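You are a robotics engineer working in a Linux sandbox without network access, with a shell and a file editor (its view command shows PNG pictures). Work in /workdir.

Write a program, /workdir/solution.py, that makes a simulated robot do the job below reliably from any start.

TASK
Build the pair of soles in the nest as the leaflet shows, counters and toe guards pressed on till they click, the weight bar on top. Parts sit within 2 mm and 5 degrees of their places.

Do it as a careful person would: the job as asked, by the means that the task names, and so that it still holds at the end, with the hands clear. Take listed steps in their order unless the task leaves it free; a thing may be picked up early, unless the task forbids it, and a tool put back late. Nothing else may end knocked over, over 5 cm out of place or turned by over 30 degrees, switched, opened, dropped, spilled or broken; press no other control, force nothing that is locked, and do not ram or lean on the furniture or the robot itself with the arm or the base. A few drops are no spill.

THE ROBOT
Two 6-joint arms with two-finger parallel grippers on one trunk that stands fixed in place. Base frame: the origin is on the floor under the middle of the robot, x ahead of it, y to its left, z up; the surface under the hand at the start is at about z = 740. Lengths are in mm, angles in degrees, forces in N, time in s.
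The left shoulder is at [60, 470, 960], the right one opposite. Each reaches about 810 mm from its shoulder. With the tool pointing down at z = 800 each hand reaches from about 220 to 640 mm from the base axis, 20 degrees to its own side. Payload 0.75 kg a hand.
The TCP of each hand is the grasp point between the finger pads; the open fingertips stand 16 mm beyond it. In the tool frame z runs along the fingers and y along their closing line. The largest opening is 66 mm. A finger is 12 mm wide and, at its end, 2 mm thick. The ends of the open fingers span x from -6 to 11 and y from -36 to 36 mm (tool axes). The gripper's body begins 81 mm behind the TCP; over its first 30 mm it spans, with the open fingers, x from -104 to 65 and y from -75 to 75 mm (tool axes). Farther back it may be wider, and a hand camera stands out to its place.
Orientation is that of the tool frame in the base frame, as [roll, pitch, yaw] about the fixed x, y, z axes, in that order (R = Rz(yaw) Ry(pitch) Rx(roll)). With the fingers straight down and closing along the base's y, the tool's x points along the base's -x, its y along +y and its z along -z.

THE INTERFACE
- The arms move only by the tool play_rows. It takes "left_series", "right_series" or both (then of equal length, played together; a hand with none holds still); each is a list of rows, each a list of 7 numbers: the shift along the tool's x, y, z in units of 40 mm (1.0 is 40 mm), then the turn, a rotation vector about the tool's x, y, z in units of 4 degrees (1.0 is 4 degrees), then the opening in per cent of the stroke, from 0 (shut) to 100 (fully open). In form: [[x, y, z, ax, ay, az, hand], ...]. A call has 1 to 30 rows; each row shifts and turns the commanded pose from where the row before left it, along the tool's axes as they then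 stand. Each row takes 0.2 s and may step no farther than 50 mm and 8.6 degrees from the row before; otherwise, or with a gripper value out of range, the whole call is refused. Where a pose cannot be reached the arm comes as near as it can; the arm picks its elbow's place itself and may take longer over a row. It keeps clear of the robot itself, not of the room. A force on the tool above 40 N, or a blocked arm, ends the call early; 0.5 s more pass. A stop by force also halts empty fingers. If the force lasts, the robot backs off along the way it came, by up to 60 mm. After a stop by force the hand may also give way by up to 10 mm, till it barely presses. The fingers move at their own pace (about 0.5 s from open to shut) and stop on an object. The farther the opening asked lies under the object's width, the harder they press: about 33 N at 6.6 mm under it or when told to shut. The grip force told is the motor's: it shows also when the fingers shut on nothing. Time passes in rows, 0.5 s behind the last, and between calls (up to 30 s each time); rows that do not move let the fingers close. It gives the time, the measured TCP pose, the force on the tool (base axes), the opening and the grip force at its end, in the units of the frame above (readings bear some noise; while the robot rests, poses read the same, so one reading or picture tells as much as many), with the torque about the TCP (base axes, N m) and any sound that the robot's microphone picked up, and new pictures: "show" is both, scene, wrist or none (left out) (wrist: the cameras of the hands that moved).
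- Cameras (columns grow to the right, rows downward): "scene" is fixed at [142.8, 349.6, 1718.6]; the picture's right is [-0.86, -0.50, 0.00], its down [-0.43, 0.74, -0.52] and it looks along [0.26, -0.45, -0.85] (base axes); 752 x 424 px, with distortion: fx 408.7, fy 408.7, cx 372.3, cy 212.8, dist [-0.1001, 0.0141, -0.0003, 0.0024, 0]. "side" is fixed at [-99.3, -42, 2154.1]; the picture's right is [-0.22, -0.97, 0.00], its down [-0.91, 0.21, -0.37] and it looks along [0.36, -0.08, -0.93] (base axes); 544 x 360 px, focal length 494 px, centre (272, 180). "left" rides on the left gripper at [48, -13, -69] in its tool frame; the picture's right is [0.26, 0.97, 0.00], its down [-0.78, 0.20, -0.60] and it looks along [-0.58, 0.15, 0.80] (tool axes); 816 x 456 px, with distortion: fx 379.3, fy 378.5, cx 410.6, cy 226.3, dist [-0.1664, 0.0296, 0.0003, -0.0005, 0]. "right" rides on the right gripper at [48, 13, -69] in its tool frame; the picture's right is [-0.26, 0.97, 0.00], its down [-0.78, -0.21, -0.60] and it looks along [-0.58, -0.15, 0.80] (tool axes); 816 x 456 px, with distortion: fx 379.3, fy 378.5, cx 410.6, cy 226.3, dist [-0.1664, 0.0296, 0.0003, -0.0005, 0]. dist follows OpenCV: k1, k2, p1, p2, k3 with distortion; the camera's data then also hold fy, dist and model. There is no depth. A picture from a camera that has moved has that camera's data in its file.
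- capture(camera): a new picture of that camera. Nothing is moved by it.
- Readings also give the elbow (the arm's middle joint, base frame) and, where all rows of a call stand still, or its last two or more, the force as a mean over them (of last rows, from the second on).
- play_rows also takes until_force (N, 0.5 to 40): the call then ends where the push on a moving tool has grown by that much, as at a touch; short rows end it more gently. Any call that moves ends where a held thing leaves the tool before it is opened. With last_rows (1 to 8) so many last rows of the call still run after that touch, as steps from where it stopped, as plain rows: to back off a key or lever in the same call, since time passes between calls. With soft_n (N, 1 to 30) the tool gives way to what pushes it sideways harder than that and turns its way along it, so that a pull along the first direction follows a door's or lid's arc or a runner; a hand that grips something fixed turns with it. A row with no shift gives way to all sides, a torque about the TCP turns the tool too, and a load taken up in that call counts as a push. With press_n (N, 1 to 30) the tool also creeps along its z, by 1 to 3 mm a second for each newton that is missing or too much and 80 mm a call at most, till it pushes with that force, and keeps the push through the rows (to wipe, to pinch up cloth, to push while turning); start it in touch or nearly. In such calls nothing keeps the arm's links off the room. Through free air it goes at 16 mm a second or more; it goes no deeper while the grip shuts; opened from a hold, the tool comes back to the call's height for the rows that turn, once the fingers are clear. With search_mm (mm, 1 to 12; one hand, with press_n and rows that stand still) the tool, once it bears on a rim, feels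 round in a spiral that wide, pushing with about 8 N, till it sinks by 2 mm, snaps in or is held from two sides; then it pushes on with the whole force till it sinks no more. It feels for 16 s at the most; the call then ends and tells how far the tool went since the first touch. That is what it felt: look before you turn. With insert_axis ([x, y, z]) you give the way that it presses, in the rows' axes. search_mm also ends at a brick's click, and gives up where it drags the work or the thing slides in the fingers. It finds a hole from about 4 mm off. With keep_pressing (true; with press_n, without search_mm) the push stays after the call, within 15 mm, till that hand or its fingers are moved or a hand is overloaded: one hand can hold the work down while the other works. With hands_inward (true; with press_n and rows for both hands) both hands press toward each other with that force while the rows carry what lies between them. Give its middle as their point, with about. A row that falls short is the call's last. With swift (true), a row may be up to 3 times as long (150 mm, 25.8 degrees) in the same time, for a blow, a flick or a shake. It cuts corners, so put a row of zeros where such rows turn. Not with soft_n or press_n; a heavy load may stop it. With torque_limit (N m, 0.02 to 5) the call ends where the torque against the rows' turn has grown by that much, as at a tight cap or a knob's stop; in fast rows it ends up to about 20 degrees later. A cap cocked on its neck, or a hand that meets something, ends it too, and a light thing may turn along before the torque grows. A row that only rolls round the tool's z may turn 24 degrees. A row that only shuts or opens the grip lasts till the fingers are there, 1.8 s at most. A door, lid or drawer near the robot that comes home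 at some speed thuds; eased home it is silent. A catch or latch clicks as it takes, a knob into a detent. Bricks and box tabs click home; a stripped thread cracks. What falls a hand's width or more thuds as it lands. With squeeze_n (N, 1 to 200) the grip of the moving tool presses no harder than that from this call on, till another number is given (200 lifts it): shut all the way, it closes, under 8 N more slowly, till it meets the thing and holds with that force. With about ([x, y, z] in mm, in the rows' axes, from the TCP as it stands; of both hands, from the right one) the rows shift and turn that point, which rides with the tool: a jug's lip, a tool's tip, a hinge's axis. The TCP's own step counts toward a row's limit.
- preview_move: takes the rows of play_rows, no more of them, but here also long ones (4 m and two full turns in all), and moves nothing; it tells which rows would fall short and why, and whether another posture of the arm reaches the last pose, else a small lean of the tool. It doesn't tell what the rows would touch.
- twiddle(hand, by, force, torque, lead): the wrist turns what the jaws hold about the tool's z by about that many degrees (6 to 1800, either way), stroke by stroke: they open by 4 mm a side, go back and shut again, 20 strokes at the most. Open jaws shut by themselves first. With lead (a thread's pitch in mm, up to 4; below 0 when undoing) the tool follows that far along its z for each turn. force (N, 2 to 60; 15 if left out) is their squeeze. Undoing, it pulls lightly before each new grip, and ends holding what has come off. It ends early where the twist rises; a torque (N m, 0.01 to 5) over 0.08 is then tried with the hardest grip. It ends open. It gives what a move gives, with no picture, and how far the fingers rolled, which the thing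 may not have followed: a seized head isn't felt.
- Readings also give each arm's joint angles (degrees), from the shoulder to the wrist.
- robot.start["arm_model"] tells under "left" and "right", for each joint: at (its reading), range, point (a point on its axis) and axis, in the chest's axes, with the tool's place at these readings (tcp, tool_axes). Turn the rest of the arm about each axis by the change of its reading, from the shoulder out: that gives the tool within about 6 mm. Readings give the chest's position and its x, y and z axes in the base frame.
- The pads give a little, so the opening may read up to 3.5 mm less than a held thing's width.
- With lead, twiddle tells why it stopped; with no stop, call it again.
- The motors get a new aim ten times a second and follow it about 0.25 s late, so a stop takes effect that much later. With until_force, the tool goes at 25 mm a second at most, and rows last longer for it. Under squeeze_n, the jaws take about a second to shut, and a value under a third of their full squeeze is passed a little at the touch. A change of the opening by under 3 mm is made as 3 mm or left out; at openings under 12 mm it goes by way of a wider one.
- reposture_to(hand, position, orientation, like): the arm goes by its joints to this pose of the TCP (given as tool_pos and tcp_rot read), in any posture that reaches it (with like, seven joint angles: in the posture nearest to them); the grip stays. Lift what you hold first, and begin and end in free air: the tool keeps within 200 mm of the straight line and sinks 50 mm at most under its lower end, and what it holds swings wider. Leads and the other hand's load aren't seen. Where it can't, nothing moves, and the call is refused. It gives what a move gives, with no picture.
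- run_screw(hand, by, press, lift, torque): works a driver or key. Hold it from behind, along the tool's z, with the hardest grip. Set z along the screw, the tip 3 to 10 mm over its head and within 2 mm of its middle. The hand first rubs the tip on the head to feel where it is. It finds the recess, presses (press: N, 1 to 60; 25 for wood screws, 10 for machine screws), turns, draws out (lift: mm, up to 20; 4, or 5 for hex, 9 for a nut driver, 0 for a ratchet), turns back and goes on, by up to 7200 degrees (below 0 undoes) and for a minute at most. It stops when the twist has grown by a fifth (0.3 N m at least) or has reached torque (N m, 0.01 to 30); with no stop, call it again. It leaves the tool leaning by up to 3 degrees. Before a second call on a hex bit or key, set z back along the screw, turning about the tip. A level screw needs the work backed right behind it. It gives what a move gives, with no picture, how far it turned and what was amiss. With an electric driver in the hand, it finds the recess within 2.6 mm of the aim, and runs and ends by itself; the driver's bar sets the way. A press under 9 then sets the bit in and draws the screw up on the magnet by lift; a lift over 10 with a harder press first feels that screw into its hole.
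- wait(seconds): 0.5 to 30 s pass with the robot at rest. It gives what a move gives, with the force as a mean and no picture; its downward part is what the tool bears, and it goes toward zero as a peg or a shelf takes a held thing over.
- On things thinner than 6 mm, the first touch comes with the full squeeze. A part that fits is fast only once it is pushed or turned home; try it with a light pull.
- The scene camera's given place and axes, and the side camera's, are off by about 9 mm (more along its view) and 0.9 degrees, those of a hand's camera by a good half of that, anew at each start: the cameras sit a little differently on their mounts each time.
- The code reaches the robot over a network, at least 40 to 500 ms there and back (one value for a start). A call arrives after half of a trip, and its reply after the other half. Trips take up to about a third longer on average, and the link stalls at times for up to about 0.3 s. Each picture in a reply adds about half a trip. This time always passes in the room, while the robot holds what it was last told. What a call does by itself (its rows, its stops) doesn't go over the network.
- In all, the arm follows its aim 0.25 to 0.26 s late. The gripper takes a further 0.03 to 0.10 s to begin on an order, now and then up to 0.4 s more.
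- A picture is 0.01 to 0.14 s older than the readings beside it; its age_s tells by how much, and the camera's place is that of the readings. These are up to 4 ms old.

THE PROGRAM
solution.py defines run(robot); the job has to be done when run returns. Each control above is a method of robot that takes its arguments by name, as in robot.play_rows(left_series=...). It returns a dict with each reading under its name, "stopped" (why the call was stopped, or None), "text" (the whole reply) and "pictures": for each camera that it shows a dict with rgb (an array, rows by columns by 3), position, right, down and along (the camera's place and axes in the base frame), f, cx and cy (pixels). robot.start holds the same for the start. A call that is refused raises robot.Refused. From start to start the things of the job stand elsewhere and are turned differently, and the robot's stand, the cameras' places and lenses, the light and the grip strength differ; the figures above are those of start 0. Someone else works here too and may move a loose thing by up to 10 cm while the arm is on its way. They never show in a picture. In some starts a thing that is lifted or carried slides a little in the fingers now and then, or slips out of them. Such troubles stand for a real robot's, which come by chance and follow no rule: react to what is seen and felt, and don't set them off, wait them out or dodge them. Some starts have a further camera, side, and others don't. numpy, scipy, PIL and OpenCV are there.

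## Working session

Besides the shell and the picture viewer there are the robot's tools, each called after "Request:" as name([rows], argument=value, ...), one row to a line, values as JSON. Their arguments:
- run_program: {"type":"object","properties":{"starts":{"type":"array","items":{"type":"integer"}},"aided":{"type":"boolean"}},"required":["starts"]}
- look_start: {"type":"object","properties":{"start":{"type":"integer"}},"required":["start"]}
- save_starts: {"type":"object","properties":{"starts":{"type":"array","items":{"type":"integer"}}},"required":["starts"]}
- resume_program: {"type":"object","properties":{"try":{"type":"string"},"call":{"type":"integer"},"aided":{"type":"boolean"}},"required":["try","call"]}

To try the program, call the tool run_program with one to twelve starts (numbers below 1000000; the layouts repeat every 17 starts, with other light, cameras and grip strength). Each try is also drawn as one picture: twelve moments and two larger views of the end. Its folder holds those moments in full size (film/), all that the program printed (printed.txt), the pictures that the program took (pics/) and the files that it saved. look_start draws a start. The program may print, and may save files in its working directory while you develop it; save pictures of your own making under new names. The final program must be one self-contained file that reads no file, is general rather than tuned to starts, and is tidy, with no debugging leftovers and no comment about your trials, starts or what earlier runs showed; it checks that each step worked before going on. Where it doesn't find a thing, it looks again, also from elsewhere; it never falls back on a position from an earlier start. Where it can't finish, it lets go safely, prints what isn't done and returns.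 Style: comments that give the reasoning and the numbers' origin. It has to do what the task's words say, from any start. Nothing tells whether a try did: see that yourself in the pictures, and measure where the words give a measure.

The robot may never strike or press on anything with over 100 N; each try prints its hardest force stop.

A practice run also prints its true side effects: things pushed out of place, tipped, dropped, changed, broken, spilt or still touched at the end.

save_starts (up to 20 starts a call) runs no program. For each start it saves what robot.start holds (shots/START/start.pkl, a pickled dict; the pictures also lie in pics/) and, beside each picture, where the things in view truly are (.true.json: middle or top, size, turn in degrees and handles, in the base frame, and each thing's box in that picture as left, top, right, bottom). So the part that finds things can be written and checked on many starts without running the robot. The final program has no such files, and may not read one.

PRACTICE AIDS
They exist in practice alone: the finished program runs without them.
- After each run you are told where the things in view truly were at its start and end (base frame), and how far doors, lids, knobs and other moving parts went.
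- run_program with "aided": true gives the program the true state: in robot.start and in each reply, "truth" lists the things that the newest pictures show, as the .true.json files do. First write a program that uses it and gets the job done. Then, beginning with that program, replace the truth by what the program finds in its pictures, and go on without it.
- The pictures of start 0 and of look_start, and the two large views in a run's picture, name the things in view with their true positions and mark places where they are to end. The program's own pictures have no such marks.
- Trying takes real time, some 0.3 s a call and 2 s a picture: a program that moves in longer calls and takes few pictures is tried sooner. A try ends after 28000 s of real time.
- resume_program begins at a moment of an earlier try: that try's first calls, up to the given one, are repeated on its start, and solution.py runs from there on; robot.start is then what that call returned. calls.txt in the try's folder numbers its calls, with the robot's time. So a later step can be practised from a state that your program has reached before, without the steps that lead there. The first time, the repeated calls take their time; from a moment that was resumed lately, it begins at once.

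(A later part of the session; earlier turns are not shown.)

```bash
cd /workdir && wc -l src/*.py && cat src/a_geom.py src/b_shapes.py
```

```text
    83 src/a_geom.py
   153 src/b_shapes.py
   285 src/c_picture.py
    96 src/d_kin.py
   159 src/e_map.py
   273 src/f_arm.py
   178 src/g_find.py
    91 src/h_room.py
   283 src/i_bench.py
   188 src/j_grasp.py
   371 src/k_job.py
  2160 total
import itertools

import cv2
import numpy as np
from scipy.interpolate import CubicSpline
from scipy.spatial import cKDTree

# ---------------------------------------------------------------- geometry
# Poses are 4x4 matrices in mm. A twist is (shift, rotation vector in radians).

DEG = np.pi / 180
TABLE = 740.0
SIDES = {'left': 1, 'right': -1}  # sign of y on that side


def frame(turn=np.eye(3), at=(0, 0, 0)):
    pose = np.eye(4)
    pose[:3, :3], pose[:3, 3] = turn, at
    return pose


def rotation(vector):
    return cv2.Rodrigues(np.array(vector, float))[0]


def shift(x=0.0, y=0.0, z=0.0):
    return frame(at=(x, y, z))


def flat(x, y, z, yaw=0.0):
    return frame(rotation([0, 0, yaw]), (x, y, z))


def from_twist(twist):
    return frame(rotation(twist[3:]), twist[:3])


def to_twist(pose):
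    turn = pose[:3, :3]
    sine = (turn - turn.T)[[2, 0, 1], [1, 2, 0]] / 2
    if np.trace(turn) > 2.9999:  # Rodrigues rounds tiny angles to zero
        return np.r_[pose[:3, 3], sine]
    return np.r_[pose[:3, 3], cv2.Rodrigues(turn.copy())[0].ravel()]


def inverse(pose):
    return frame(pose[:3, :3].T, -pose[:3, :3].T @ pose[:3, 3])


def apply(pose, points):
    return np.asarray(points, float) @ pose[:3, :3].T + pose[:3, 3]


def adjoint(pose):
    """Carries a twist from the pose's own axes into its parent's."""
    turn = pose[:3, :3]
    return np.block([[turn, np.cross(pose[:3, 3], turn.T).T], [np.zeros((3, 3)), turn]])


def yaw_of(pose):
    return np.arctan2(pose[1, 0], pose[0, 0])


def tilt_of(pose):
    return np.arccos(min(1.0, abs(pose[2, 2])))


def wrap(angle, period=2 * np.pi):
    return (angle + period / 2) % period - period / 2


def norm(vectors):
    return np.linalg.norm(vectors, axis=-1)


def lift(points, z):
    return np.c_[points, np.broadcast_to(z, len(points))]


def spread(shift_mm, turn_deg):
    """Standard deviations of a twist."""
    return np.r_[np.broadcast_to(shift_mm, 3), np.broadcast_to(turn_deg, 3) * DEG]


# ---------------------------------------------------------------- shapes
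# All sizes are measured on the parts from hand-camera pictures. A part's frame has its origin
# in the underside, x toward the toe. Soles are given for the right foot; the left is mirrored.

LAST = np.array([  # outline of the midsole, anticlockwise from the heel
    (-95.6, 1.1), (-93.0, -12.5), (-82.2, -21.2), (-68.5, -24.1), (-54.4, -24.4),
    (-40.3, -24.3), (-26.3, -24.2), (-12.2, -24.9), (1.8, -26.4), (15.7, -28.7), (29.4, -32.0),
    (43.3, -34.2), (57.3, -33.4), (70.8, -29.3), (82.7, -22.0), (91.4, -11.0), (95.5, 2.4),
    (92.5, 15.9), (82.3, 25.4), (69.4, 31.0), (55.6, 33.7), (41.6, 33.8), (27.9, 30.8),
    (14.7, 25.7), (1.8, 20.2), (-12.0, 17.6), (-26.1, 17.7), (-39.9, 20.3), (-53.6, 23.7),
    (-67.6, 25.0), (-81.4, 22.8), (-92.6, 14.6)])
LAST_SPLINE = CubicSpline(np.arange(33), np.vstack([LAST, LAST[:1]]), bc_type='periodic')
POCKET_Y, PIN_Y, PIN_HEIGHT = 50.4, 112.0, 47.5
POCKET_FLOOR, POCKET_DEPTH, OUTSOLE_FLOOR = TABLE + 8.2, 3.6, 4.0
RECESS = {'heel cushion': (-68.3, 0.7), 'shank': (-13.4, -3.5),
          'ball pad': (50.5, 16.3), 'side pad': (41.4, -15.6)}
# Walls: x of their origin on the sole, their ends along the spline, their heights end to end.
WALLS = {'heel counter': (-70, (-5.01, 3.77), (15.1, 23.9, 30.25, 34.05, 32.0, 24.85, 15.2)),
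         'toe guard': (80, (12.29, 19.25), (13.0, 17.2, 19.8, 21.1, 20.2, 17.05, 13.1))}


def period_of(kind):
    """The turn after which a thing looks the same; next to none for a round one."""
    return {'heel cushion': 1e-9, 'side pad': 1e-9, 'ball pad': np.pi, 'shank': np.pi,
            'weight bar': np.pi}.get(kind, 2 * np.pi)


def last(offset, foot='right', at=np.arange(128) / 4):
    """The midsole's outline grown by offset, at the given places along the spline."""
    along = LAST_SPLINE(at, 1)
    outward = along[:, ::-1] * [1, -1] / norm(along)[:, None]
    return (LAST_SPLINE(at) + outward * np.reshape(offset, (-1, 1))) * [1, -SIDES[foot]]


def oval(a, b, count=40):
    angle = np.linspace(0, 2 * np.pi, count, endpoint=False)
    return np.c_[a * np.cos(angle), b * np.sin(angle)]


def box(a, b, corner, step):
    """A rectangle of half sizes a, b with round corners and a point about every step mm."""
    centres = np.array([(1, 1), (-1, 1), (-1, -1), (1, -1), (1, 1)]) * [a - corner, b - corner]
    points = []
    for k in range(4):
        angle = (k + np.arange(4) / 3) * np.pi / 2
        arc = corner * np.c_[np.cos(angle), np.sin(angle)]
        count = int(norm(centres[k + 1] - centres[k]) / step) + 2
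        points += [centres[k] + arc, np.linspace(*centres[k:k + 2], count)[1:-1] + arc[-1]]
    return np.vstack(points)


class Shape:
    """What is needed to draw a thing, to find its edges and to keep the hand off it.

    slices: level cuts (height, contours, whether it is the top face).
    ribs: rows of cross-sections; the outermost point of each lies on the silhouette.
    rims: the edges of the top face.
    """

    def __init__(self, look, slices, ribs, rims=()):
        self.look, self.slices, self.ribs, self.rims = look, slices, ribs, rims
        self.cloud = np.vstack([lift(c, z) for z, contours, _ in slices for c in contours])
        self.height = self.cloud[:, 2].max()
        self.radius = norm(self.cloud[:, :2]).max()
        self.outline = lift(slices[0][1][0], 0)
        self.by_rims = len(rims) > 0
        rows = [rim[:, None] for rim in rims] or ribs
        most = max(row.shape[1] for row in rows)
        rows = [row[:, np.arange(most) % row.shape[1]] for row in rows]
        self.edge = np.concatenate(rows)
        along = np.concatenate([np.gradient(row, axis=0, edge_order=2) for row in rows])
        self.along = along / norm(along)[..., None]

    def squashed(self, hand, share):
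        """The shape of a soft part that a hand presses to this share of its width.

        The fingers hide much of a small part's rim, so that one is known by its silhouette.
        """
        def press(points):
            across = hand[:points.shape[-1], 1]
            return points - ((points - hand[:len(across), 3]) @ across)[..., None] * across * (1 - share)

        return Shape(self.look, [(z, [press(c) for c in contours], top)
                                 for z, contours, top in self.slices],
                     [press(rib) for rib in self.ribs],
                     [press(rim) for rim in self.rims if self.radius > 30])


def slab(look, outline, height, holes=(), floor=-1.0, by_rims=False):
    """An upright prism with holes that reach down to floor, or right through."""
    levels = np.linspace(0, height, int(height / 1.6) + 2)
    slices = [(z, [outline, *(holes if z > floor else ())], z == height) for z in levels]
    ribs = [np.stack([lift(c, 0), lift(c, height)], 1) for c in slices[0][1]]
    return Shape(look, slices, ribs, [lift(c, height) for c in (outline, *holes) if by_rims])


def midsole(foot):
    cuts = {'heel cushion': oval(15.6, 15.6), 'shank': box(26.7, 7.75, 3.5, 3),
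            'ball pad': oval(18.6, 11.15), 'side pad': oval(11.15, 11.15)}
    holes = [(cuts[kind] + RECESS[kind]) * [1, -SIDES[foot]] for kind in cuts]
    return slab('white', last(0, foot), 14, holes, 6, by_rims=True)


def wall_point(kind, foot, along, across, z):
    """Points of a wall, from 0 to 1 along it and across it; z is a function of its height there."""
    origin, ends, heights = WALLS[kind]
    height = CubicSpline(np.linspace(0, 1, len(heights)), heights)(along)
    return lift(last(1.2 + 3.4 * across, foot, np.interp(along, (0, 1), ends)) - [origin, 0],
                z(height))


def wall(kind, foot):
    """A heel counter or toe guard: 3.4 mm thick, round on top, 1.2 mm clear of the midsole.

    The inner face mirrors the table, so its lower edge can't be seen and is left out.
    """
    along = np.linspace(0, 1, 41)
    section = [(0, 1), (0.22, 0.25), (0.5, 0), (0.78, 0.25), (1, 1), (1, np.inf)]
    ribs = [np.stack([wall_point(kind, foot, along, across, lambda h: np.maximum(h - down, 0))
                      for across, down in section], 1)]
    ribs += [np.stack([wall_point(kind, foot, np.full(6, end), across,
                                  lambda h: np.linspace(1.5, h[0] - 2, 6)) for across in (0, 1)], 1)
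             for end in (0, 1)]
    inner, top, outer = ribs[0][:, 0, :2], ribs[0][:, 2, 2], ribs[0][:, 4, :2]
    slices = [(z, [np.vstack([inner[top >= z], outer[top >= z][::-1]])], False)
              for z in np.linspace(0, top.max() - 0.4, int(top.max() / 1.2))]
    return Shape('blue', slices, ribs)


def nest():
    pockets = [last(5.7, foot) + [0, POCKET_Y * y] for foot, y in SIDES.items()]
    plate = slab('plate', box(115, 129, 0.5, 8), POCKET_DEPTH, pockets)
    pins = [(z, [oval(3.5, 3.5, 10) + [0, y]], False)
            for y in (PIN_Y, -PIN_Y) for z in np.linspace(POCKET_DEPTH + 2, PIN_HEIGHT, 15)]
    return Shape('plate', plate.slices + pins, plate.ribs)


SHAPES = {
    'nest': nest(),
    'weight bar': slab('steel', box(11, 125, 0.5, 5), 12,
                       [oval(4.7, 4.7, 20) + [0, y] for y in (PIN_Y, -PIN_Y)], by_rims=True),
    'shank': slab('black', box(26, 7, 3, 2), 4),
    'heel cushion': slab('orange', oval(15, 15), 8, by_rims=True),
    'ball pad': slab('red', oval(18, 10.5), 8, by_rims=True),
    'side pad': slab('yellow', oval(10.5, 10.5), 8, by_rims=True),
}
for _foot in SIDES:
    SHAPES[_foot + ' outsole'] = slab('tan', last(4.6, _foot), 10, [last(0.7, _foot)],
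                                      OUTSOLE_FLOOR, by_rims=True)
    SHAPES[_foot + ' midsole'] = midsole(_foot)
    SHAPES[_foot + ' insole'] = slab('teal', last(-0.35, _foot), 4, by_rims=True)
    SHAPES.update({f'{_foot} {kind}': wall(kind, _foot) for kind in WALLS})
```

```bash
cd /workdir && cat src/f_arm.py
```

```text
# ---------------------------------------------------------------- an arm

STROKE = 66.0
DOWN = np.diag([-1.0, 1, -1])
TIP = np.array([2.5, 0, 16])  # middle of the fingers' ends, in the tool's frame
# The gripper's body from the data sheet, and the camera that stands out of it.
BODY = np.vstack([np.mgrid[-104:65:7j, -75:75:7j, -111:-81:2j].reshape(3, -1).T,
                  np.mgrid[-45:45:3j, -45:45:3j, -200:-140:3j].reshape(3, -1).T,
                  [(x, y, z) for x, z in ((65, -56), (32, -81)) for y in (-35, 0, 35)]])
# The corners of the gripper that the robot keeps off its own body, as preview_move shows.
HULL = np.array([(-104, 0, -81), (34, 0, -56), (34, 0, -81), (0, 75, -81), (0, -75, -81)]
                + [(x, sign * y, z) for x in (-10, 12) for sign in (-1, 1)
                   for y, z in ((36, 16), (40, -22), (48, -56))])


class Setback(Exception):
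    """A step did not work out; the part is looked for and tried anew."""


def hand_pose(at, heading=0.0, pitch=0.0):
    """The hand with its fingers down, closing along a level line, and leaning about that line.

    At heading 0 the camera looks ahead, and a positive pitch points the fingers ahead too.
    """
    return frame(about_z(heading) @ DOWN @ about_y(-pitch), at)


def heading_of(hand):
    return np.arctan2(-hand[0, 1], hand[1, 1])


def raised(pose, height):
    return shift(z=height) @ pose


class Arm:
    """Moves one arm through poses of the map, and takes its pictures.

    Friction holds each joint still within a band round what it is sent. So a moving joint is sent
    ahead by half that band, and back into its middle at the end, lest it creep on. What is
    still left after a descent, mostly the sag, is kept as the joints' bias.
    """

    # Measured per joint: the swing that frees it from sticking, how its stops then scatter,
    # and its spring in N mm per radian.
    SWING = np.array([0.65, 0, 1.0, 1.3, 1.3, 2.0]) * DEG
    SCATTER = np.array([0.09, 0, 0.17, 0.15, 0.18, 0.22]) * DEG
    SPRING = np.array([43, 265, 227, 12, 45, 10]) * 1000.0

    def __init__(self, robot, side):
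        self.robot, self.side, self.linkage = robot, side, Linkage(robot.start, side)
        self.calibration = Calibration(self.linkage)
        self.mount, self.balance = nominal_mount(side), np.ones(3, 'f4')
        self.grip = STROKE  # the opening last asked for
        self.bias, self.usual_bias, self.wind = np.zeros((3, 6))
        self.snapped = False
        self.barred = []  # joints at which the arm fell short
        self.read(robot.start)
        self.aim = self.sent = self.joints
        self.command = self.reading

    def read(self, reply):
        self.reading, self.reply = read_pose(reply, self.side), reply
        self.joints = self.linkage.solve(self.reading)
        self.opening, self.squeeze = reply[self.side + '_width'], reply[self.side + '_grasp_force']
        self.push = reply[self.side + '_force'][2]
        self.snapped |= 'heard: snap' in reply.get('text', '')

    def trust_reading(self, moved=True):
        """Takes the place where the free hand has come to rest as the one it was aimed at."""
        if self.push > 14:  # in free air, friction shows as up to 7 N
            raise Setback('the hand bears on something')
        self.aim, self.bias = self.joints, np.clip(self.sent - self.joints, -3 * DEG, 3 * DEG)
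        self.usual_bias += 0.4 * moved * (self.bias - self.usual_bias)  # evens out the scatter

    @property
    def hand(self):
        return self.calibration.hand(self.joints)

    def bearing(self, hand):
        return np.arctan2(*(hand[:3, 3] - self.linkage.shoulder)[1::-1])

    def solve(self, hand, spare=8 * DEG):
        """The joints for a pose, or None unless each has some range to spare.

        A nearly straight elbow is avoided too, since the arm can't correct outward from there.
        """
        joints = self.calibration.joints(hand)
        if (joints is None or joints[2] - self.linkage.crank < min(5 * spare, 20 * DEG)
                or (joints < self.linkage.low + spare).any()
                or (joints > self.linkage.high - spare).any()):
            return None
        hull, margin = apply(self.linkage.pose(joints), HULL), spare / DEG
        # The base stands behind x = 200 and below z = 832, a tapering pedestal under the shoulder.
        on_base = (hull[:, ::2] - margin < (200, 832)).all(1)
        on_pedestal = (norm(hull[:, :2] - self.linkage.shoulder[:2]) - margin
                       < np.interp(hull[:, 2], (850, 1000), (130, 75)))
        barred = spare > 2 * DEG and any(abs(joints - bad).max() < 8 * DEG for bad in self.barred)
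        return None if barred or (on_base | on_pedestal).any() else joints

    def slopes(self, joints, points):
        """How these points of the hand move with each joint: (joint, point, xyz) in mm per radian."""
        here = apply(self.calibration.hand(joints), points)
        return np.array([apply(self.calibration.hand(joints + step), points) - here
                         for step in np.eye(6) / 1e4]) * 1e4

    def give(self, joints, force):
        """How far the joints' springs must be wound for the fingertips to push straight down."""
        return -force * self.slopes(joints, TIP[None])[:, 0, 2] / self.SPRING

    def bear(self, load):
        """Winds the joints' springs up for a load of this many newtons in the hand."""
        change = self.give(self.joints, -load) - self.wind
        self.bias, self.usual_bias, self.wind = change + [self.bias, self.usual_bias, self.wind]

    def leverage(self, hand):
        """How far from the shoulder the hand and its load weigh: midway from wrist to TCP."""
        return norm((apply(hand, (0, 0, -self.linkage.hand / 2)) - self.linkage.shoulder)[:2])

    def between(self, start, end, pace):
        """Poses along a straight line, at most pace mm and 7.5 degrees apart.

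        The hand turns the way round that the wrist's range allows, and a held part stays level.
        """
        first, last_ = (self.bearing(p) + wrap(heading_of(p) - self.bearing(p)) for p in (start, end))
        lean = about_z(-first) @ start[:3, :3]
        change = to_twist(frame(lean.T @ about_z(-last_) @ end[:3, :3]))[3:]
        way = end[:3, 3] - start[:3, 3]
        count = int(max(norm(way) / pace, np.hypot(last_ - first, norm(change)) / (7.5 * DEG))) + 1
        return [frame(about_z(first + t * (last_ - first)) @ lean @ rotation(t * change),
                      start[:3, 3] + t * way) for t in np.arange(1, count + 1) / count]

    def line(self, hands, pace=36):
        """Poses from the present aim through these ones."""
        corners = [self.calibration.hand(self.aim), *hands]
        return [pose for a, b in zip(corners, corners[1:]) for pose in self.between(a, b, pace)]

    def band(self, joints):
        """Half the band of each joint, as measured; the shoulder's grows with the arm's leverage."""
        wrist = self.linkage.elbow_and_wrist(joints)[1] - self.linkage.shoulder
        shoulder = np.interp(norm(wrist[:2]), (250, 600), (0.45, 1.0))
        return np.array([0.14, shoulder, 0.27, 0.19, 0.3, 0.28]) * DEG

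    def send(self, targets, grip=None, show=False, **options):
        """Sends the joints through these targets, a row or more each."""
        self.grip = self.grip if grip is None else grip
        rows = []
        for self.sent in targets:
            goal = self.linkage.pose(self.sent)
            whole = to_twist(inverse(self.command) @ goal)
            for left in range(int(max(norm(whole[:3]) / 49, norm(whole[3:]) / (8.5 * DEG))) + 1, 0, -1):
                step = to_twist(inverse(self.command) @ goal) / left
                self.command = self.command @ from_twist(step)
                step = step / spread(40, 4) * (abs(step) > 1e-9)
                rows.append([*map(float, step), min(100.0, float(100 * self.grip / STROKE))])
        for first in range(0, len(rows), 30):
            pictured = {'show': 'wrist'} if show and first + 30 >= len(rows) else {}
            self.read(self.robot.play_rows(**{self.side + '_series': rows[first:first + 30]},
                                           **pictured, **options))
            short = 'out of reach' in self.reply['text']
            if short or self.reply['stopped']:
                self.barred += [self.joints] * short
                self.aim = self.sent = self.joints  # the robot now commands the measured pose
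                self.command = self.reading
                raise Setback(self.reply['stopped'] or 'the arm fell short')

    def drive(self, aims, **options):
        """Takes the joints through these angles, and leaves them at rest."""
        steps = np.diff([self.aim, *aims], axis=0)
        targets = [aim + self.bias + self.band(aim) * np.clip(step / (0.1 * DEG), -1, 1)
                   for aim, step in zip(aims, steps)]
        self.send([*targets, targets[-1], aims[-1] + self.bias], **options)
        self.aim = aims[-1]

    def play(self, hands, **options):
        aims = [self.solve(hand, 0.0) for hand in hands]
        if any(aim is None for aim in aims):
            raise Setback('a pose is out of reach')
        self.drive(aims, **options)

    def set_grip(self, opening, **options):
        self.send([self.sent], opening, **options)

    def move(self, *hands, **options):
        """Moves through free air."""
        self.play(self.line(hands), **options)

    def land(self, *hands, drop=20, **options):
        """Moves through free air, and comes down on the last pose from drop mm above it."""
        self.bias = self.usual_bias.copy()
        self.play(self.line([*hands[:-1], raised(hands[-1], drop)])
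                  + [raised(hands[-1], drop * share) for share in (0.8, 0.45, 0.15, 0)], **options)
        self.trust_reading()

    def lower(self, goal, **options):
        """Comes straight down from a landing, 4 mm a row."""
        self.play(self.line([goal], 4), **options)

    def dip(self, level):
        """Lowers the TCP to a level by the shoulder alone, which adds no sideways scatter.

        Gives whether it got there. 4 mm sent and not gone are a push of some 5 N.
        """
        slope = self.slopes(self.joints, np.zeros((1, 3)))[1, 0, 2]
        left = self.hand[2, 3] - level + 4
        while left > 0.1 and self.hand[2, 3] > level + 0.6:
            step = min(max(0.85 * (self.hand[2, 3] - level), 1.2), left)
            self.drive([self.aim - np.eye(6)[1] * step / slope])
            left -= step
            note('   dip', self.hand[2, 3] - level, self.push)
        return self.hand[2, 3] <= level + 0.6

    def true_up(self, goal, points, height, tolerance, dip=0.0):
        """Brings these points of the hand over where the goal has them, height mm up, give or take 2.

        A landing scatters by a mm or two, and a joint that is sent a small step either sticks or
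        jumps. So a joint is swung back and forth instead, anew until it stops well, and the
        others are left alone, since each one that moves adds its scatter. The aim allows for
        the slant of a dip by that many mm that is to follow. Gives whether the hand had to move.
        """
        wanted = apply(raised(goal, height), points)
        for attempt in range(20):
            error, slopes = wanted - apply(self.hand, points), self.slopes(self.joints, points)
            slant = (dip > 0) * slopes[1] * [1, 1, 0] / -slopes[1, :, 2].mean()  # per mm of dip
            low = error[:, 2].max()
            error = (error - slant * (dip - low)) * [1, 1, 0]
            miss = norm(error).max()
            note('   servo', error.mean(0)[:2], miss, -low)
            if abs(low) > 2 or miss > 4 + norm(points - points.mean(0)).max() / 50:
                self.land(raised(goal, height), drop=12)
            elif miss < tolerance + 0.03 * attempt:
                return attempt > 0
            else:
                change = self.fewest_joints(slopes, error + [0, 0, low])
                swung = change != 0
                target = np.where(swung, self.joints + change + self.usual_bias, self.sent)
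                edge = target + swung * self.band(self.joints)
                self.send([edge - self.SWING * swung, edge, edge, target])
                self.trust_reading(swung)
        raise Setback('the hand does not settle')

    def fewest_joints(self, slopes, error):
        """The change of those few joints that leave the least error, their own scatter included."""
        slopes, error = (slopes * [1, 1, 0.25]).reshape(6, -1).T, error * [1, 1, 0.25]  # height matters less
        options = []
        for count in (1, 2, 3):
            for chosen in map(list, itertools.combinations((0, 2, 3, 4, 5), count)):
                # A hand that tilts by a degree counts like an error of 0.3 mm.
                rows = np.vstack([slopes[:, chosen], np.eye(count) * 17 * len(error) ** 0.5])
                wanted = np.r_[error.ravel(), np.zeros(count)]
                change = np.zeros(6)
                change[chosen] = np.linalg.lstsq(rows, wanted, rcond=None)[0]
                options.append((((rows @ change[chosen] - wanted) ** 2).sum()
                                + ((slopes * self.SCATTER)[:, chosen] ** 2).sum() / 2, change))
        return min(options, key=lambda option: option[0])[1]

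    def press(self, most):
        """Pushes straight down, 5 N harder each time up to most or to a snap, and eases off again."""
        start, give = self.aim, self.give(self.joints, 1.0)
        for force in range(10, most + 1, 5):
            self.drive([start + give * (force - 2.5), start + give * force])
            note('   press', force, self.reply[self.side + '_force'], self.hand[:3, 3], self.snapped)
            if self.snapped or self.push > 31:  # the robot stops at 40 N
                break
        self.drive([start + give * force / 2, self.joints])

    def snapshot(self):
        """The newest picture with the readings that go with it."""
        pictures = self.reply.get('pictures') or {}
        if self.side not in pictures:
            pictures = self.robot.capture(camera=self.side)['pictures']
        return pictures[self.side]['rgb'], self.joints, self.opening
```

```bash
cd /workdir && cat src/k_job.py
```

```text
# ---------------------------------------------------------------- handling one part

GUIDED = (*WALLS, 'midsole', 'insole', 'weight bar')  # led down by hand; the others drop in from the rim
HOVER = 2.5  # over a rim, so that a landing's scatter of 2 mm doesn't touch it


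def feelers(thing):
    """The points of a thing that have to lie true; a round one has only its middle."""
    return thing.shape.outline if period_of(thing.kind) > 1 else np.zeros((1, 3))


def nearest_turn(seat, thing):
    """The seat, turned to the thing as far as that leaves the thing looking the same."""
    turn = yaw_of(thing.pose) - yaw_of(seat)
    return seat @ flat(0, 0, 0, turn - wrap(turn, period_of(thing.kind)))


def misfit(thing, seat):
    """How far the worst point of a thing lies off its seat: sideways, and above it."""
    outline = SHAPES[thing.name].outline
    error = apply(thing.pose, outline) - apply(nearest_turn(seat, thing), outline)
    return np.array([norm(error[:, :2]).max(), error[:, 2].max()])


class Handler(Bench):
    """Takes parts up and sets them down."""

    def held(self):
        return next((thing for thing in self.map.things if thing.holder), None)

    def lying_on(self, base):
        """The loose parts that lie on a thing."""
        top = heights([base])
        return [part for part in self.others(base, self.nest, *self.built.values())
                if part.pose[2, 3] > base.pose[2, 3] + 1.5 - 3 * (base is self.nest)
                and (at_cells(top, footprint(part, part.pose)) > TABLE).any()]

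    def check_on(self, thing, arm):
        """Makes sure, by the arm's newest picture, that a thing is still there and lies free."""
        self.map.loosen(thing, spread((1.5, 1.5, 0), (0, 0, 1)))
        picture, before = Picture(arm, *arm.snapshot()), thing.pose
        self.absorb([picture], wanted=self.missing())
        note(' view', self.map.support([picture], thing), to_twist(inverse(before) @ thing.pose) / spread(1, 1), thing.pose[:3, 3], picture=picture)
        if 0 <= self.borne_out([picture], thing) < 0.4:
            self.hunt(thing, before[:3, 3])
            raise Setback('it is not where it was')
        if self.lying_on(thing):
            raise Setback('something lies on it')

    def take(self, thing, arm, grasp):
        clear = thing.shape.height - grasp.tips + 7
        thing.tried.append((arm, grasp))
        self.go(arm, raised(thing.pose @ grasp.hand, clear + 45), grip=grasp.opening, show=True)
        self.check_on(thing, arm)
        arm.land(raised(thing.pose @ grasp.hand, clear), show=True)
        self.check_on(thing, arm)
        goal, leeway = thing.pose @ grasp.hand, (grasp.opening - grasp.width) / 2
        arm.true_up(goal, TIP + np.outer((-0.5, 0.5), (0, grasp.opening, 0)), clear, 0.3 * leeway)
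        arm.lower(raised(goal, 0.5))
        arm.dip(goal[2, 3] + 0.5)
        found = inverse(arm.hand) @ thing.pose
        # 15 N hold the soft parts without marring them; the hard ones get the full squeeze.
        arm.set_grip(0, squeeze_n=200 if thing.kind in (*WALLS, 'weight bar', 'shank') else 15)
        note(' grip', arm.opening, grasp.width, arm.squeeze, (arm.hand - goal)[:3, 3], arm.push)
        if not 0.4 * grasp.width < arm.opening < grasp.width + 3:
            self.map.loosen(thing, spread((3, 3, 0), (0, 0, 5)))
            raise Setback('the fingers did not find it')
        self.enter_held(thing, arm, grasp, found)

    def raise_held(self, thing):
        """Lifts a thing that was just taken; the heavy bar slowly, and from nearer if need be."""
        arm = thing.holder
        if thing.kind != 'weight bar':
            return arm.move(raised(arm.hand, 25))
        hand = raised(Planner(self, thing).slid_nearer(), 2)
        note('  slide', (hand - arm.hand)[:3, 3], arm.leverage(arm.hand), arm.leverage(hand))
        arm.bear(BAR_WEIGHT)
        arm.play(arm.line([hand], 10) + arm.between(hand, raised(hand, TRAVEL + 10 - TABLE), 7))
        note('  lifted', thing.pose[:3, 3], (arm.sent - arm.joints) / DEG, arm.bias / DEG, arm.reply[arm.side + '_force'])

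    def enter_held(self, thing, arm, grasp, found):
        """Enters a thing as held: where the open hand found it, centred and squared by the fingers."""
        off = to_twist(found @ grasp.hand) * [1, 0, 1, 0, 1, 0]
        thing.grasp = grasp
        self.map.put(thing, from_twist(off) @ inverse(grasp.hand), spread((0.6, 0.6, 0.4), 1.5), arm)

    def enter_released(self, thing, level):
        pose = thing.pose
        self.map.put(thing, flat(*pose[:2, 3], level, yaw_of(pose)), spread((1, 1, 1.5), (2, 2, 1.5)))

    def measure_held(self, thing):
        """Measures the held thing and what is under it, and gives its pose in the hand."""
        arm = thing.holder
        # The pads give by 0.04 mm per newton; the rest of the lost width is the thing's own give.
        share = min(1.0, (arm.opening + 0.04 * arm.squeeze) / thing.grasp.width)
        thing.shape = SHAPES[thing.name].squashed(thing.grasp.hand, share)
        shot, before = arm.snapshot(), thing.value
        self.map.loosen(thing, spread((0.4, 0.3, 0.2), 0.5))
        picture = Picture(arm, *shot)
        self.absorb([picture], 14)
        if self.borne_out([picture], thing) < 0.55:  # it may have slid or turned in the fingers
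            note('  doubt', self.map.support([picture], thing), picture=picture)
            hand, camera = self.map.hand(picture), self.map.camera(picture)
            steps = np.eye(6)[[0, 2, 4, 5]] * spread(3, 8)
            best = max((Sighting([(picture, camera)], thing, hand @ shift(*TIP) @ from_twist(step)
                                 @ shift(*-TIP) @ before, spread(4, 10), self.others())
                        for step in np.vstack([0 * steps[0], steps, -steps, 2 * steps, -2 * steps])),
                       key=lambda sighting: sighting.hits)
            shape, picture = thing.shape, Picture(arm, *shot)
            self.map.put(thing, inverse(hand) @ best.pose, spread(1, 2), arm)
            thing.shape = shape
            self.absorb([picture], 8)
        note(' held', self.map.support([picture], thing), to_twist(inverse(before) @ thing.value) / spread(1, 1), arm.opening, picture.wobble / spread(1, 1), picture=picture)
        if self.borne_out([picture], thing) < 0.35:
            raise Setback('it does not show in the fingers as it should')
        return from_twist(picture.wobble) @ thing.value

    def line_up(self, thing, seat, height, tolerance, dip=0.0):
        """Brings the held thing true over its seat, until a picture bears that out."""
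        for attempt in range(5):
            held = self.measure_held(thing)
            goal = nearest_turn(seat(), thing) @ inverse(held)
            if not thing.holder.true_up(goal, apply(held, feelers(thing)), height,
                                        tolerance + 0.15 * attempt, dip):
                break
        return goal

    def lead_down(self, thing, seat):
        """Leads the held thing past its rim and down to its seat; gives whether it got there."""
        arm, rim = thing.holder, HOLD[thing.kind][1]
        goal = self.line_up(thing, seat, rim + HOVER, 0.45 if thing.kind == 'midsole' else 0.6, HOVER)
        arm.snapped = False
        if not arm.dip(goal[2, 3] + rim - 3):
            return False
        if thing.kind == 'midsole':  # the fingers can't follow it into the outsole
            self.measure_held(thing)
            note('  down', misfit(thing, seat()), arm.push)
            return misfit(thing, seat())[1] < rim - 0.5
        arm.lower(raised(goal, HOVER if thing.kind == 'insole' else 0.0), show=True)
        self.measure_held(thing)
        note('  down', misfit(thing, seat()), arm.push)
        if misfit(thing, seat())[1] > 0.7 * rim and not arm.snapped:
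            return False
        if thing.kind == 'insole':  # the walls leave it 2 mm of play, so it is lined up once more
            goal = self.line_up(thing, seat, HOVER, 0.6, HOVER)
        arm.dip(goal[2, 3])
        if thing.kind in WALLS and not arm.snapped:
            arm.press(35)
            return arm.snapped
        return True

    def put(self, thing, seat, turn):
        """Puts the held thing into its seat; seat is a function, as the pictures keep refining it."""
        arm, rim = thing.holder, HOLD[thing.kind][1]
        if thing.kind == 'insole' and misfit(thing, seat()).max() < 5:
            # Lifted out again, it could catch on a wall, so it is only nudged into place.
            arm.dip(self.line_up(thing, seat, HOVER, 0.6, HOVER)[2, 3])
            return self.let_go(thing, seat()[2, 3])
        self.raise_held(thing)
        for _ in range(4):
            self.go(arm, raised(seat() @ turn @ inverse(thing.value), rim + 14), show=True)
            if thing.kind not in GUIDED:
                self.line_up(thing, seat, rim + HOVER, 0.45)
                break
            if self.lead_down(thing, seat):
                break
        else:
            raise Setback('it does not go in')
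        note('  let go', misfit(thing, seat()), to_twist(inverse(nearest_turn(seat(), thing)) @ thing.pose) / spread(1, 1))
        self.let_go(thing, seat()[2, 3])

    def let_go(self, thing, level):
        arm, pose = thing.holder, thing.pose
        self.enter_released(thing, level)
        arm.set_grip(thing.grasp.opening - 3)
        note('  opened', (arm.hand @ inverse(thing.grasp.hand))[:3, 3] - pose[:3, 3])
        arm.bear(0)
        arm.move(raised(arm.hand, 25))

    def set_down(self, thing, spot):
        """Sets the held thing on the table."""
        arm, goal = thing.holder, spot @ thing.grasp.hand
        self.go(arm, raised(goal, 10))
        arm.lower(raised(goal, 1))
        arm.dip(goal[2, 3] + 1)
        self.let_go(thing, TABLE)
        self.map.put(thing, thing.pose, spread((3, 3, 0.15), (0.05, 0.05, 5)))

    def free_hand(self):
        """After a setback: what the hand still holds is set down, what it lost is looked for."""
        arm, thing = self.working, self.held()
        if thing:
            arm.set_grip(0)
        if thing and arm.opening < 0.4 * thing.grasp.width:
            arm.bear(0)
            self.hunt(thing, thing.pose[:3, 3])
        elif thing and thing.pose[2, 3] < TABLE + 3:
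            self.let_go(thing, TABLE)
        elif thing:
            self.set_down(thing, Planner(self, thing).spot_for_held())
        elif arm and arm.grip == 0:
            arm.set_grip(min(arm.opening + LEEWAY - 3, STROKE))


# ---------------------------------------------------------------- the job

class Job(Handler):
    """Fills the seats in the leaflet's order."""

    def seat(self, kind, foot):
        """Where a part belongs, going by the part that takes it."""
        if kind == 'weight bar':
            return self.nest.pose @ shift(z=OUTSOLE_FLOOR + 14 + 4)
        if kind == 'outsole':
            return self.nest.pose @ shift(y=POCKET_Y * SIDES[foot])
        if kind == 'midsole':
            return self.built['outsole', foot].pose @ shift(z=OUTSOLE_FLOOR)
        midsole = self.built['midsole', foot].pose
        if kind in RECESS:
            x, y = RECESS[kind]
            return midsole @ shift(x, -SIDES[foot] * y, 14 - SHAPES[kind].height)
        if kind in WALLS:
            return midsole @ shift(WALLS[kind][0], 0, 10 - OUTSOLE_FLOOR)
        return midsole @ shift(z=14)

    def allow_for_play(self):
        """A touch can shift the soles within their play of about a mm."""
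        for part in self.built.values():
            self.map.loosen(part, spread((0.4, 0.4, 0), (0, 0, 0.2)))

    # ---- checking

    def fills_recess(self, picture, thing, seat):
        """Whether a shank's dark fills its recess and keeps inside it, give or take 2 pixels."""
        outline = thing.shape.outline
        along = np.roll(outline, -1, 0) - np.roll(outline, 1, 0)
        outward = np.cross(along, (0, 0, 1)) / norm(along)[:, None]
        rings = [outline + offset * outward + [0, 0, thing.shape.height] for offset in (-1.6, 1.6)]
        rgb = at_pixels(picture.image, project(apply(inverse(self.map.camera(picture)) @ seat, rings)))
        inside, outside = rgb[..., 1] < 0.55 * np.median(rgb[1, :, 1])
        note('  fill', inside.mean(), outside.mean(), picture=picture)
        return inside.mean() > 0.9 and outside.mean() < 0.05

    def sits(self, thing, kind, foot):
        """Whether the map has a thing on its seat; one that lies on a rim is 3.6 mm high or more."""
        seat = self.seat(kind, foot)
        aside, above = misfit(thing, seat)
        return norm((thing.pose - seat)[:2, 3]) < 1.6 and aside < 3.0 and above < 1.8

    def inspect(self, thing, kind, foot):
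        """Looks at a placed part from two sides, as one view can't tell a high edge from a far one."""
        self.allow_for_play()
        pictures = self.pictures_from(self.views(
            self.seat(kind, foot)[:3, 3], 150 + thing.shape.radius, 2, apart=95 * DEG))
        if kind == 'shank':  # its edges can't be told from the recess's
            self.map.forget(thing)
            self.absorb(pictures)
            if all([self.fills_recess(p, thing, self.seat(kind, foot)) for p in pictures]):
                self.map.put(thing, self.seat(kind, foot), spread((0.5, 0.5, 0.1), (0.1, 0.1, 1)))
                return True
        else:
            self.absorb(pictures)
            note('  after', self.map.support(pictures, thing), misfit(thing, self.seat(kind, foot)), to_twist(inverse(nearest_turn(self.seat(kind, foot), thing)) @ thing.pose) / spread(1, 1), thing.pose[:3, 3], picture=pictures[-1])
            if self.borne_out(pictures, thing) > 0.5:
                return kind in WALLS or self.sits(thing, kind, foot)
        self.hunt(thing, self.seat(kind, foot)[:3, 3])
        return thing in self.map.things and self.sits(thing, kind, foot)

    # ---- building

    def choose(self, kind, foot):
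        """The part for a seat: of two like ones, that on the nest, else that on the foot's side."""
        spare = [p for p in self.parts if p.kind == kind and p.foot in (foot, None)
                 and p not in self.built.values()]
        if not any(p in self.map.things for p in spare):
            self.hunt(spare[0])
        spare = [p for p in spare if p in self.map.things]
        if not spare:
            raise Setback('it is nowhere to be seen')
        on_nest = self.lying_on(self.nest)
        return max(spare, key=lambda p: (p in on_nest, p.pose[1, 3] * SIDES.get(foot, 0)))

    def carry(self, thing, arm, grasp, spot):
        """Takes a thing to a spot on the table."""
        if arm is None:
            self.hunt(thing, thing.pose[:3, 3])
            raise Setback(f'no arm can take the {thing.name}')
        note(' carry', thing.name, thing.pose[:3, 3], arm.side, spot[:3, 3], yaw_of(spot) / DEG)
        self.take(thing, arm, grasp)
        self.raise_held(thing)
        self.set_down(thing, spot)

    def advance(self, kind, foot):
        """Makes the next move toward filling a seat: clears the way, hands the part on, or fits it."""
        thing = self.choose(kind, foot)
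        for other in self.lying_on(self.nest) + self.lying_on(thing):
            if other is not thing:
                return self.carry(other, *Planner(self, other).by_way_of_table(other.pose)[1:])
        planner, turns = Planner(self, thing), turns_of(kind)
        height = {'insole': HOVER, 'midsole': 3.0}.get(kind, (kind not in GUIDED) * (HOLD[kind][1] + HOVER))
        goals = [raised(self.seat(kind, foot) @ turn, height) for turn in turns]
        cost, arm, grasp, k = planner.best(thing.pose, goals)
        note(kind, foot, thing.pose[:3, 3], 'cost', cost, arm and arm.side, grasp and np.degrees(np.arcsin(grasp.hand[2, 0])))
        if cost > 10:
            roundabout, *leg = planner.by_way_of_table(thing.pose, goals)
            if roundabout + 6 <= cost:
                return self.carry(thing, *leg)
        self.take(thing, arm, grasp)
        self.allow_for_play()
        self.put(thing, lambda: self.seat(kind, foot), turns[k])
        if self.inspect(thing, kind, foot):
            self.map.settle(thing, self.seat(kind, foot)[2, 3])
            self.built[kind, foot] = thing
        note('RESULT', kind, foot, (kind, foot) in self.built)

    def fill(self, kind, foot):
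        """Works on one seat till it is filled; gives the last setback if that fails."""
        trouble = 'it does not sit'
        for _ in range(10):
            checkpoint(self)
            try:
                self.free_hand()
                self.advance(kind, foot)
            except Setback as setback:
                trouble = str(setback)
                note('SETBACK', setback)
            if (kind, foot) in self.built:
                return None
        return trouble

    def build(self):
        """Fills the seats one by one; gives the trouble that stopped it, if any."""
        for shank in [part for part in self.parts if part.kind == 'shank']:
            if shank not in self.map.things:  # unseen, it might be buried under a sole
                self.hunt(shank)
        for kind, foot in ORDER:
            if (kind, foot) not in self.built and (trouble := self.fill(kind, foot)):
                return trouble
        return None

    def withdraw(self, refused):
        """Sets down what is still held, and takes the open hand well clear of the work."""
        for _ in range(4):
            try:
                self.free_hand()
                if self.working:
                    self.park(self.working)
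                return
            except (Setback, refused) as setback:
                print(f'Withdrawing: {setback}')

    def undone(self):
        """The parts that are not built in, or that the last pictures show off their seats."""
        return [f'{foot or ""} {kind}'.strip() for kind, foot in ORDER
                if (kind, foot) not in self.built or kind in ('insole', 'weight bar')
                and not self.sits(self.built[kind, foot], kind, foot)]


def run(robot):
    job = Job(robot)
    try:
        job.survey()
        trouble = job.build()
    except (Setback, robot.Refused) as setback:
        trouble = str(setback)
    job.withdraw(robot.Refused)
    if job.undone():
        print(f'Not done: {", ".join(job.undone())} ({trouble or "shifted by a later step"}).')
    else:
        print('Both soles are built, with the weight bar on top.')
```

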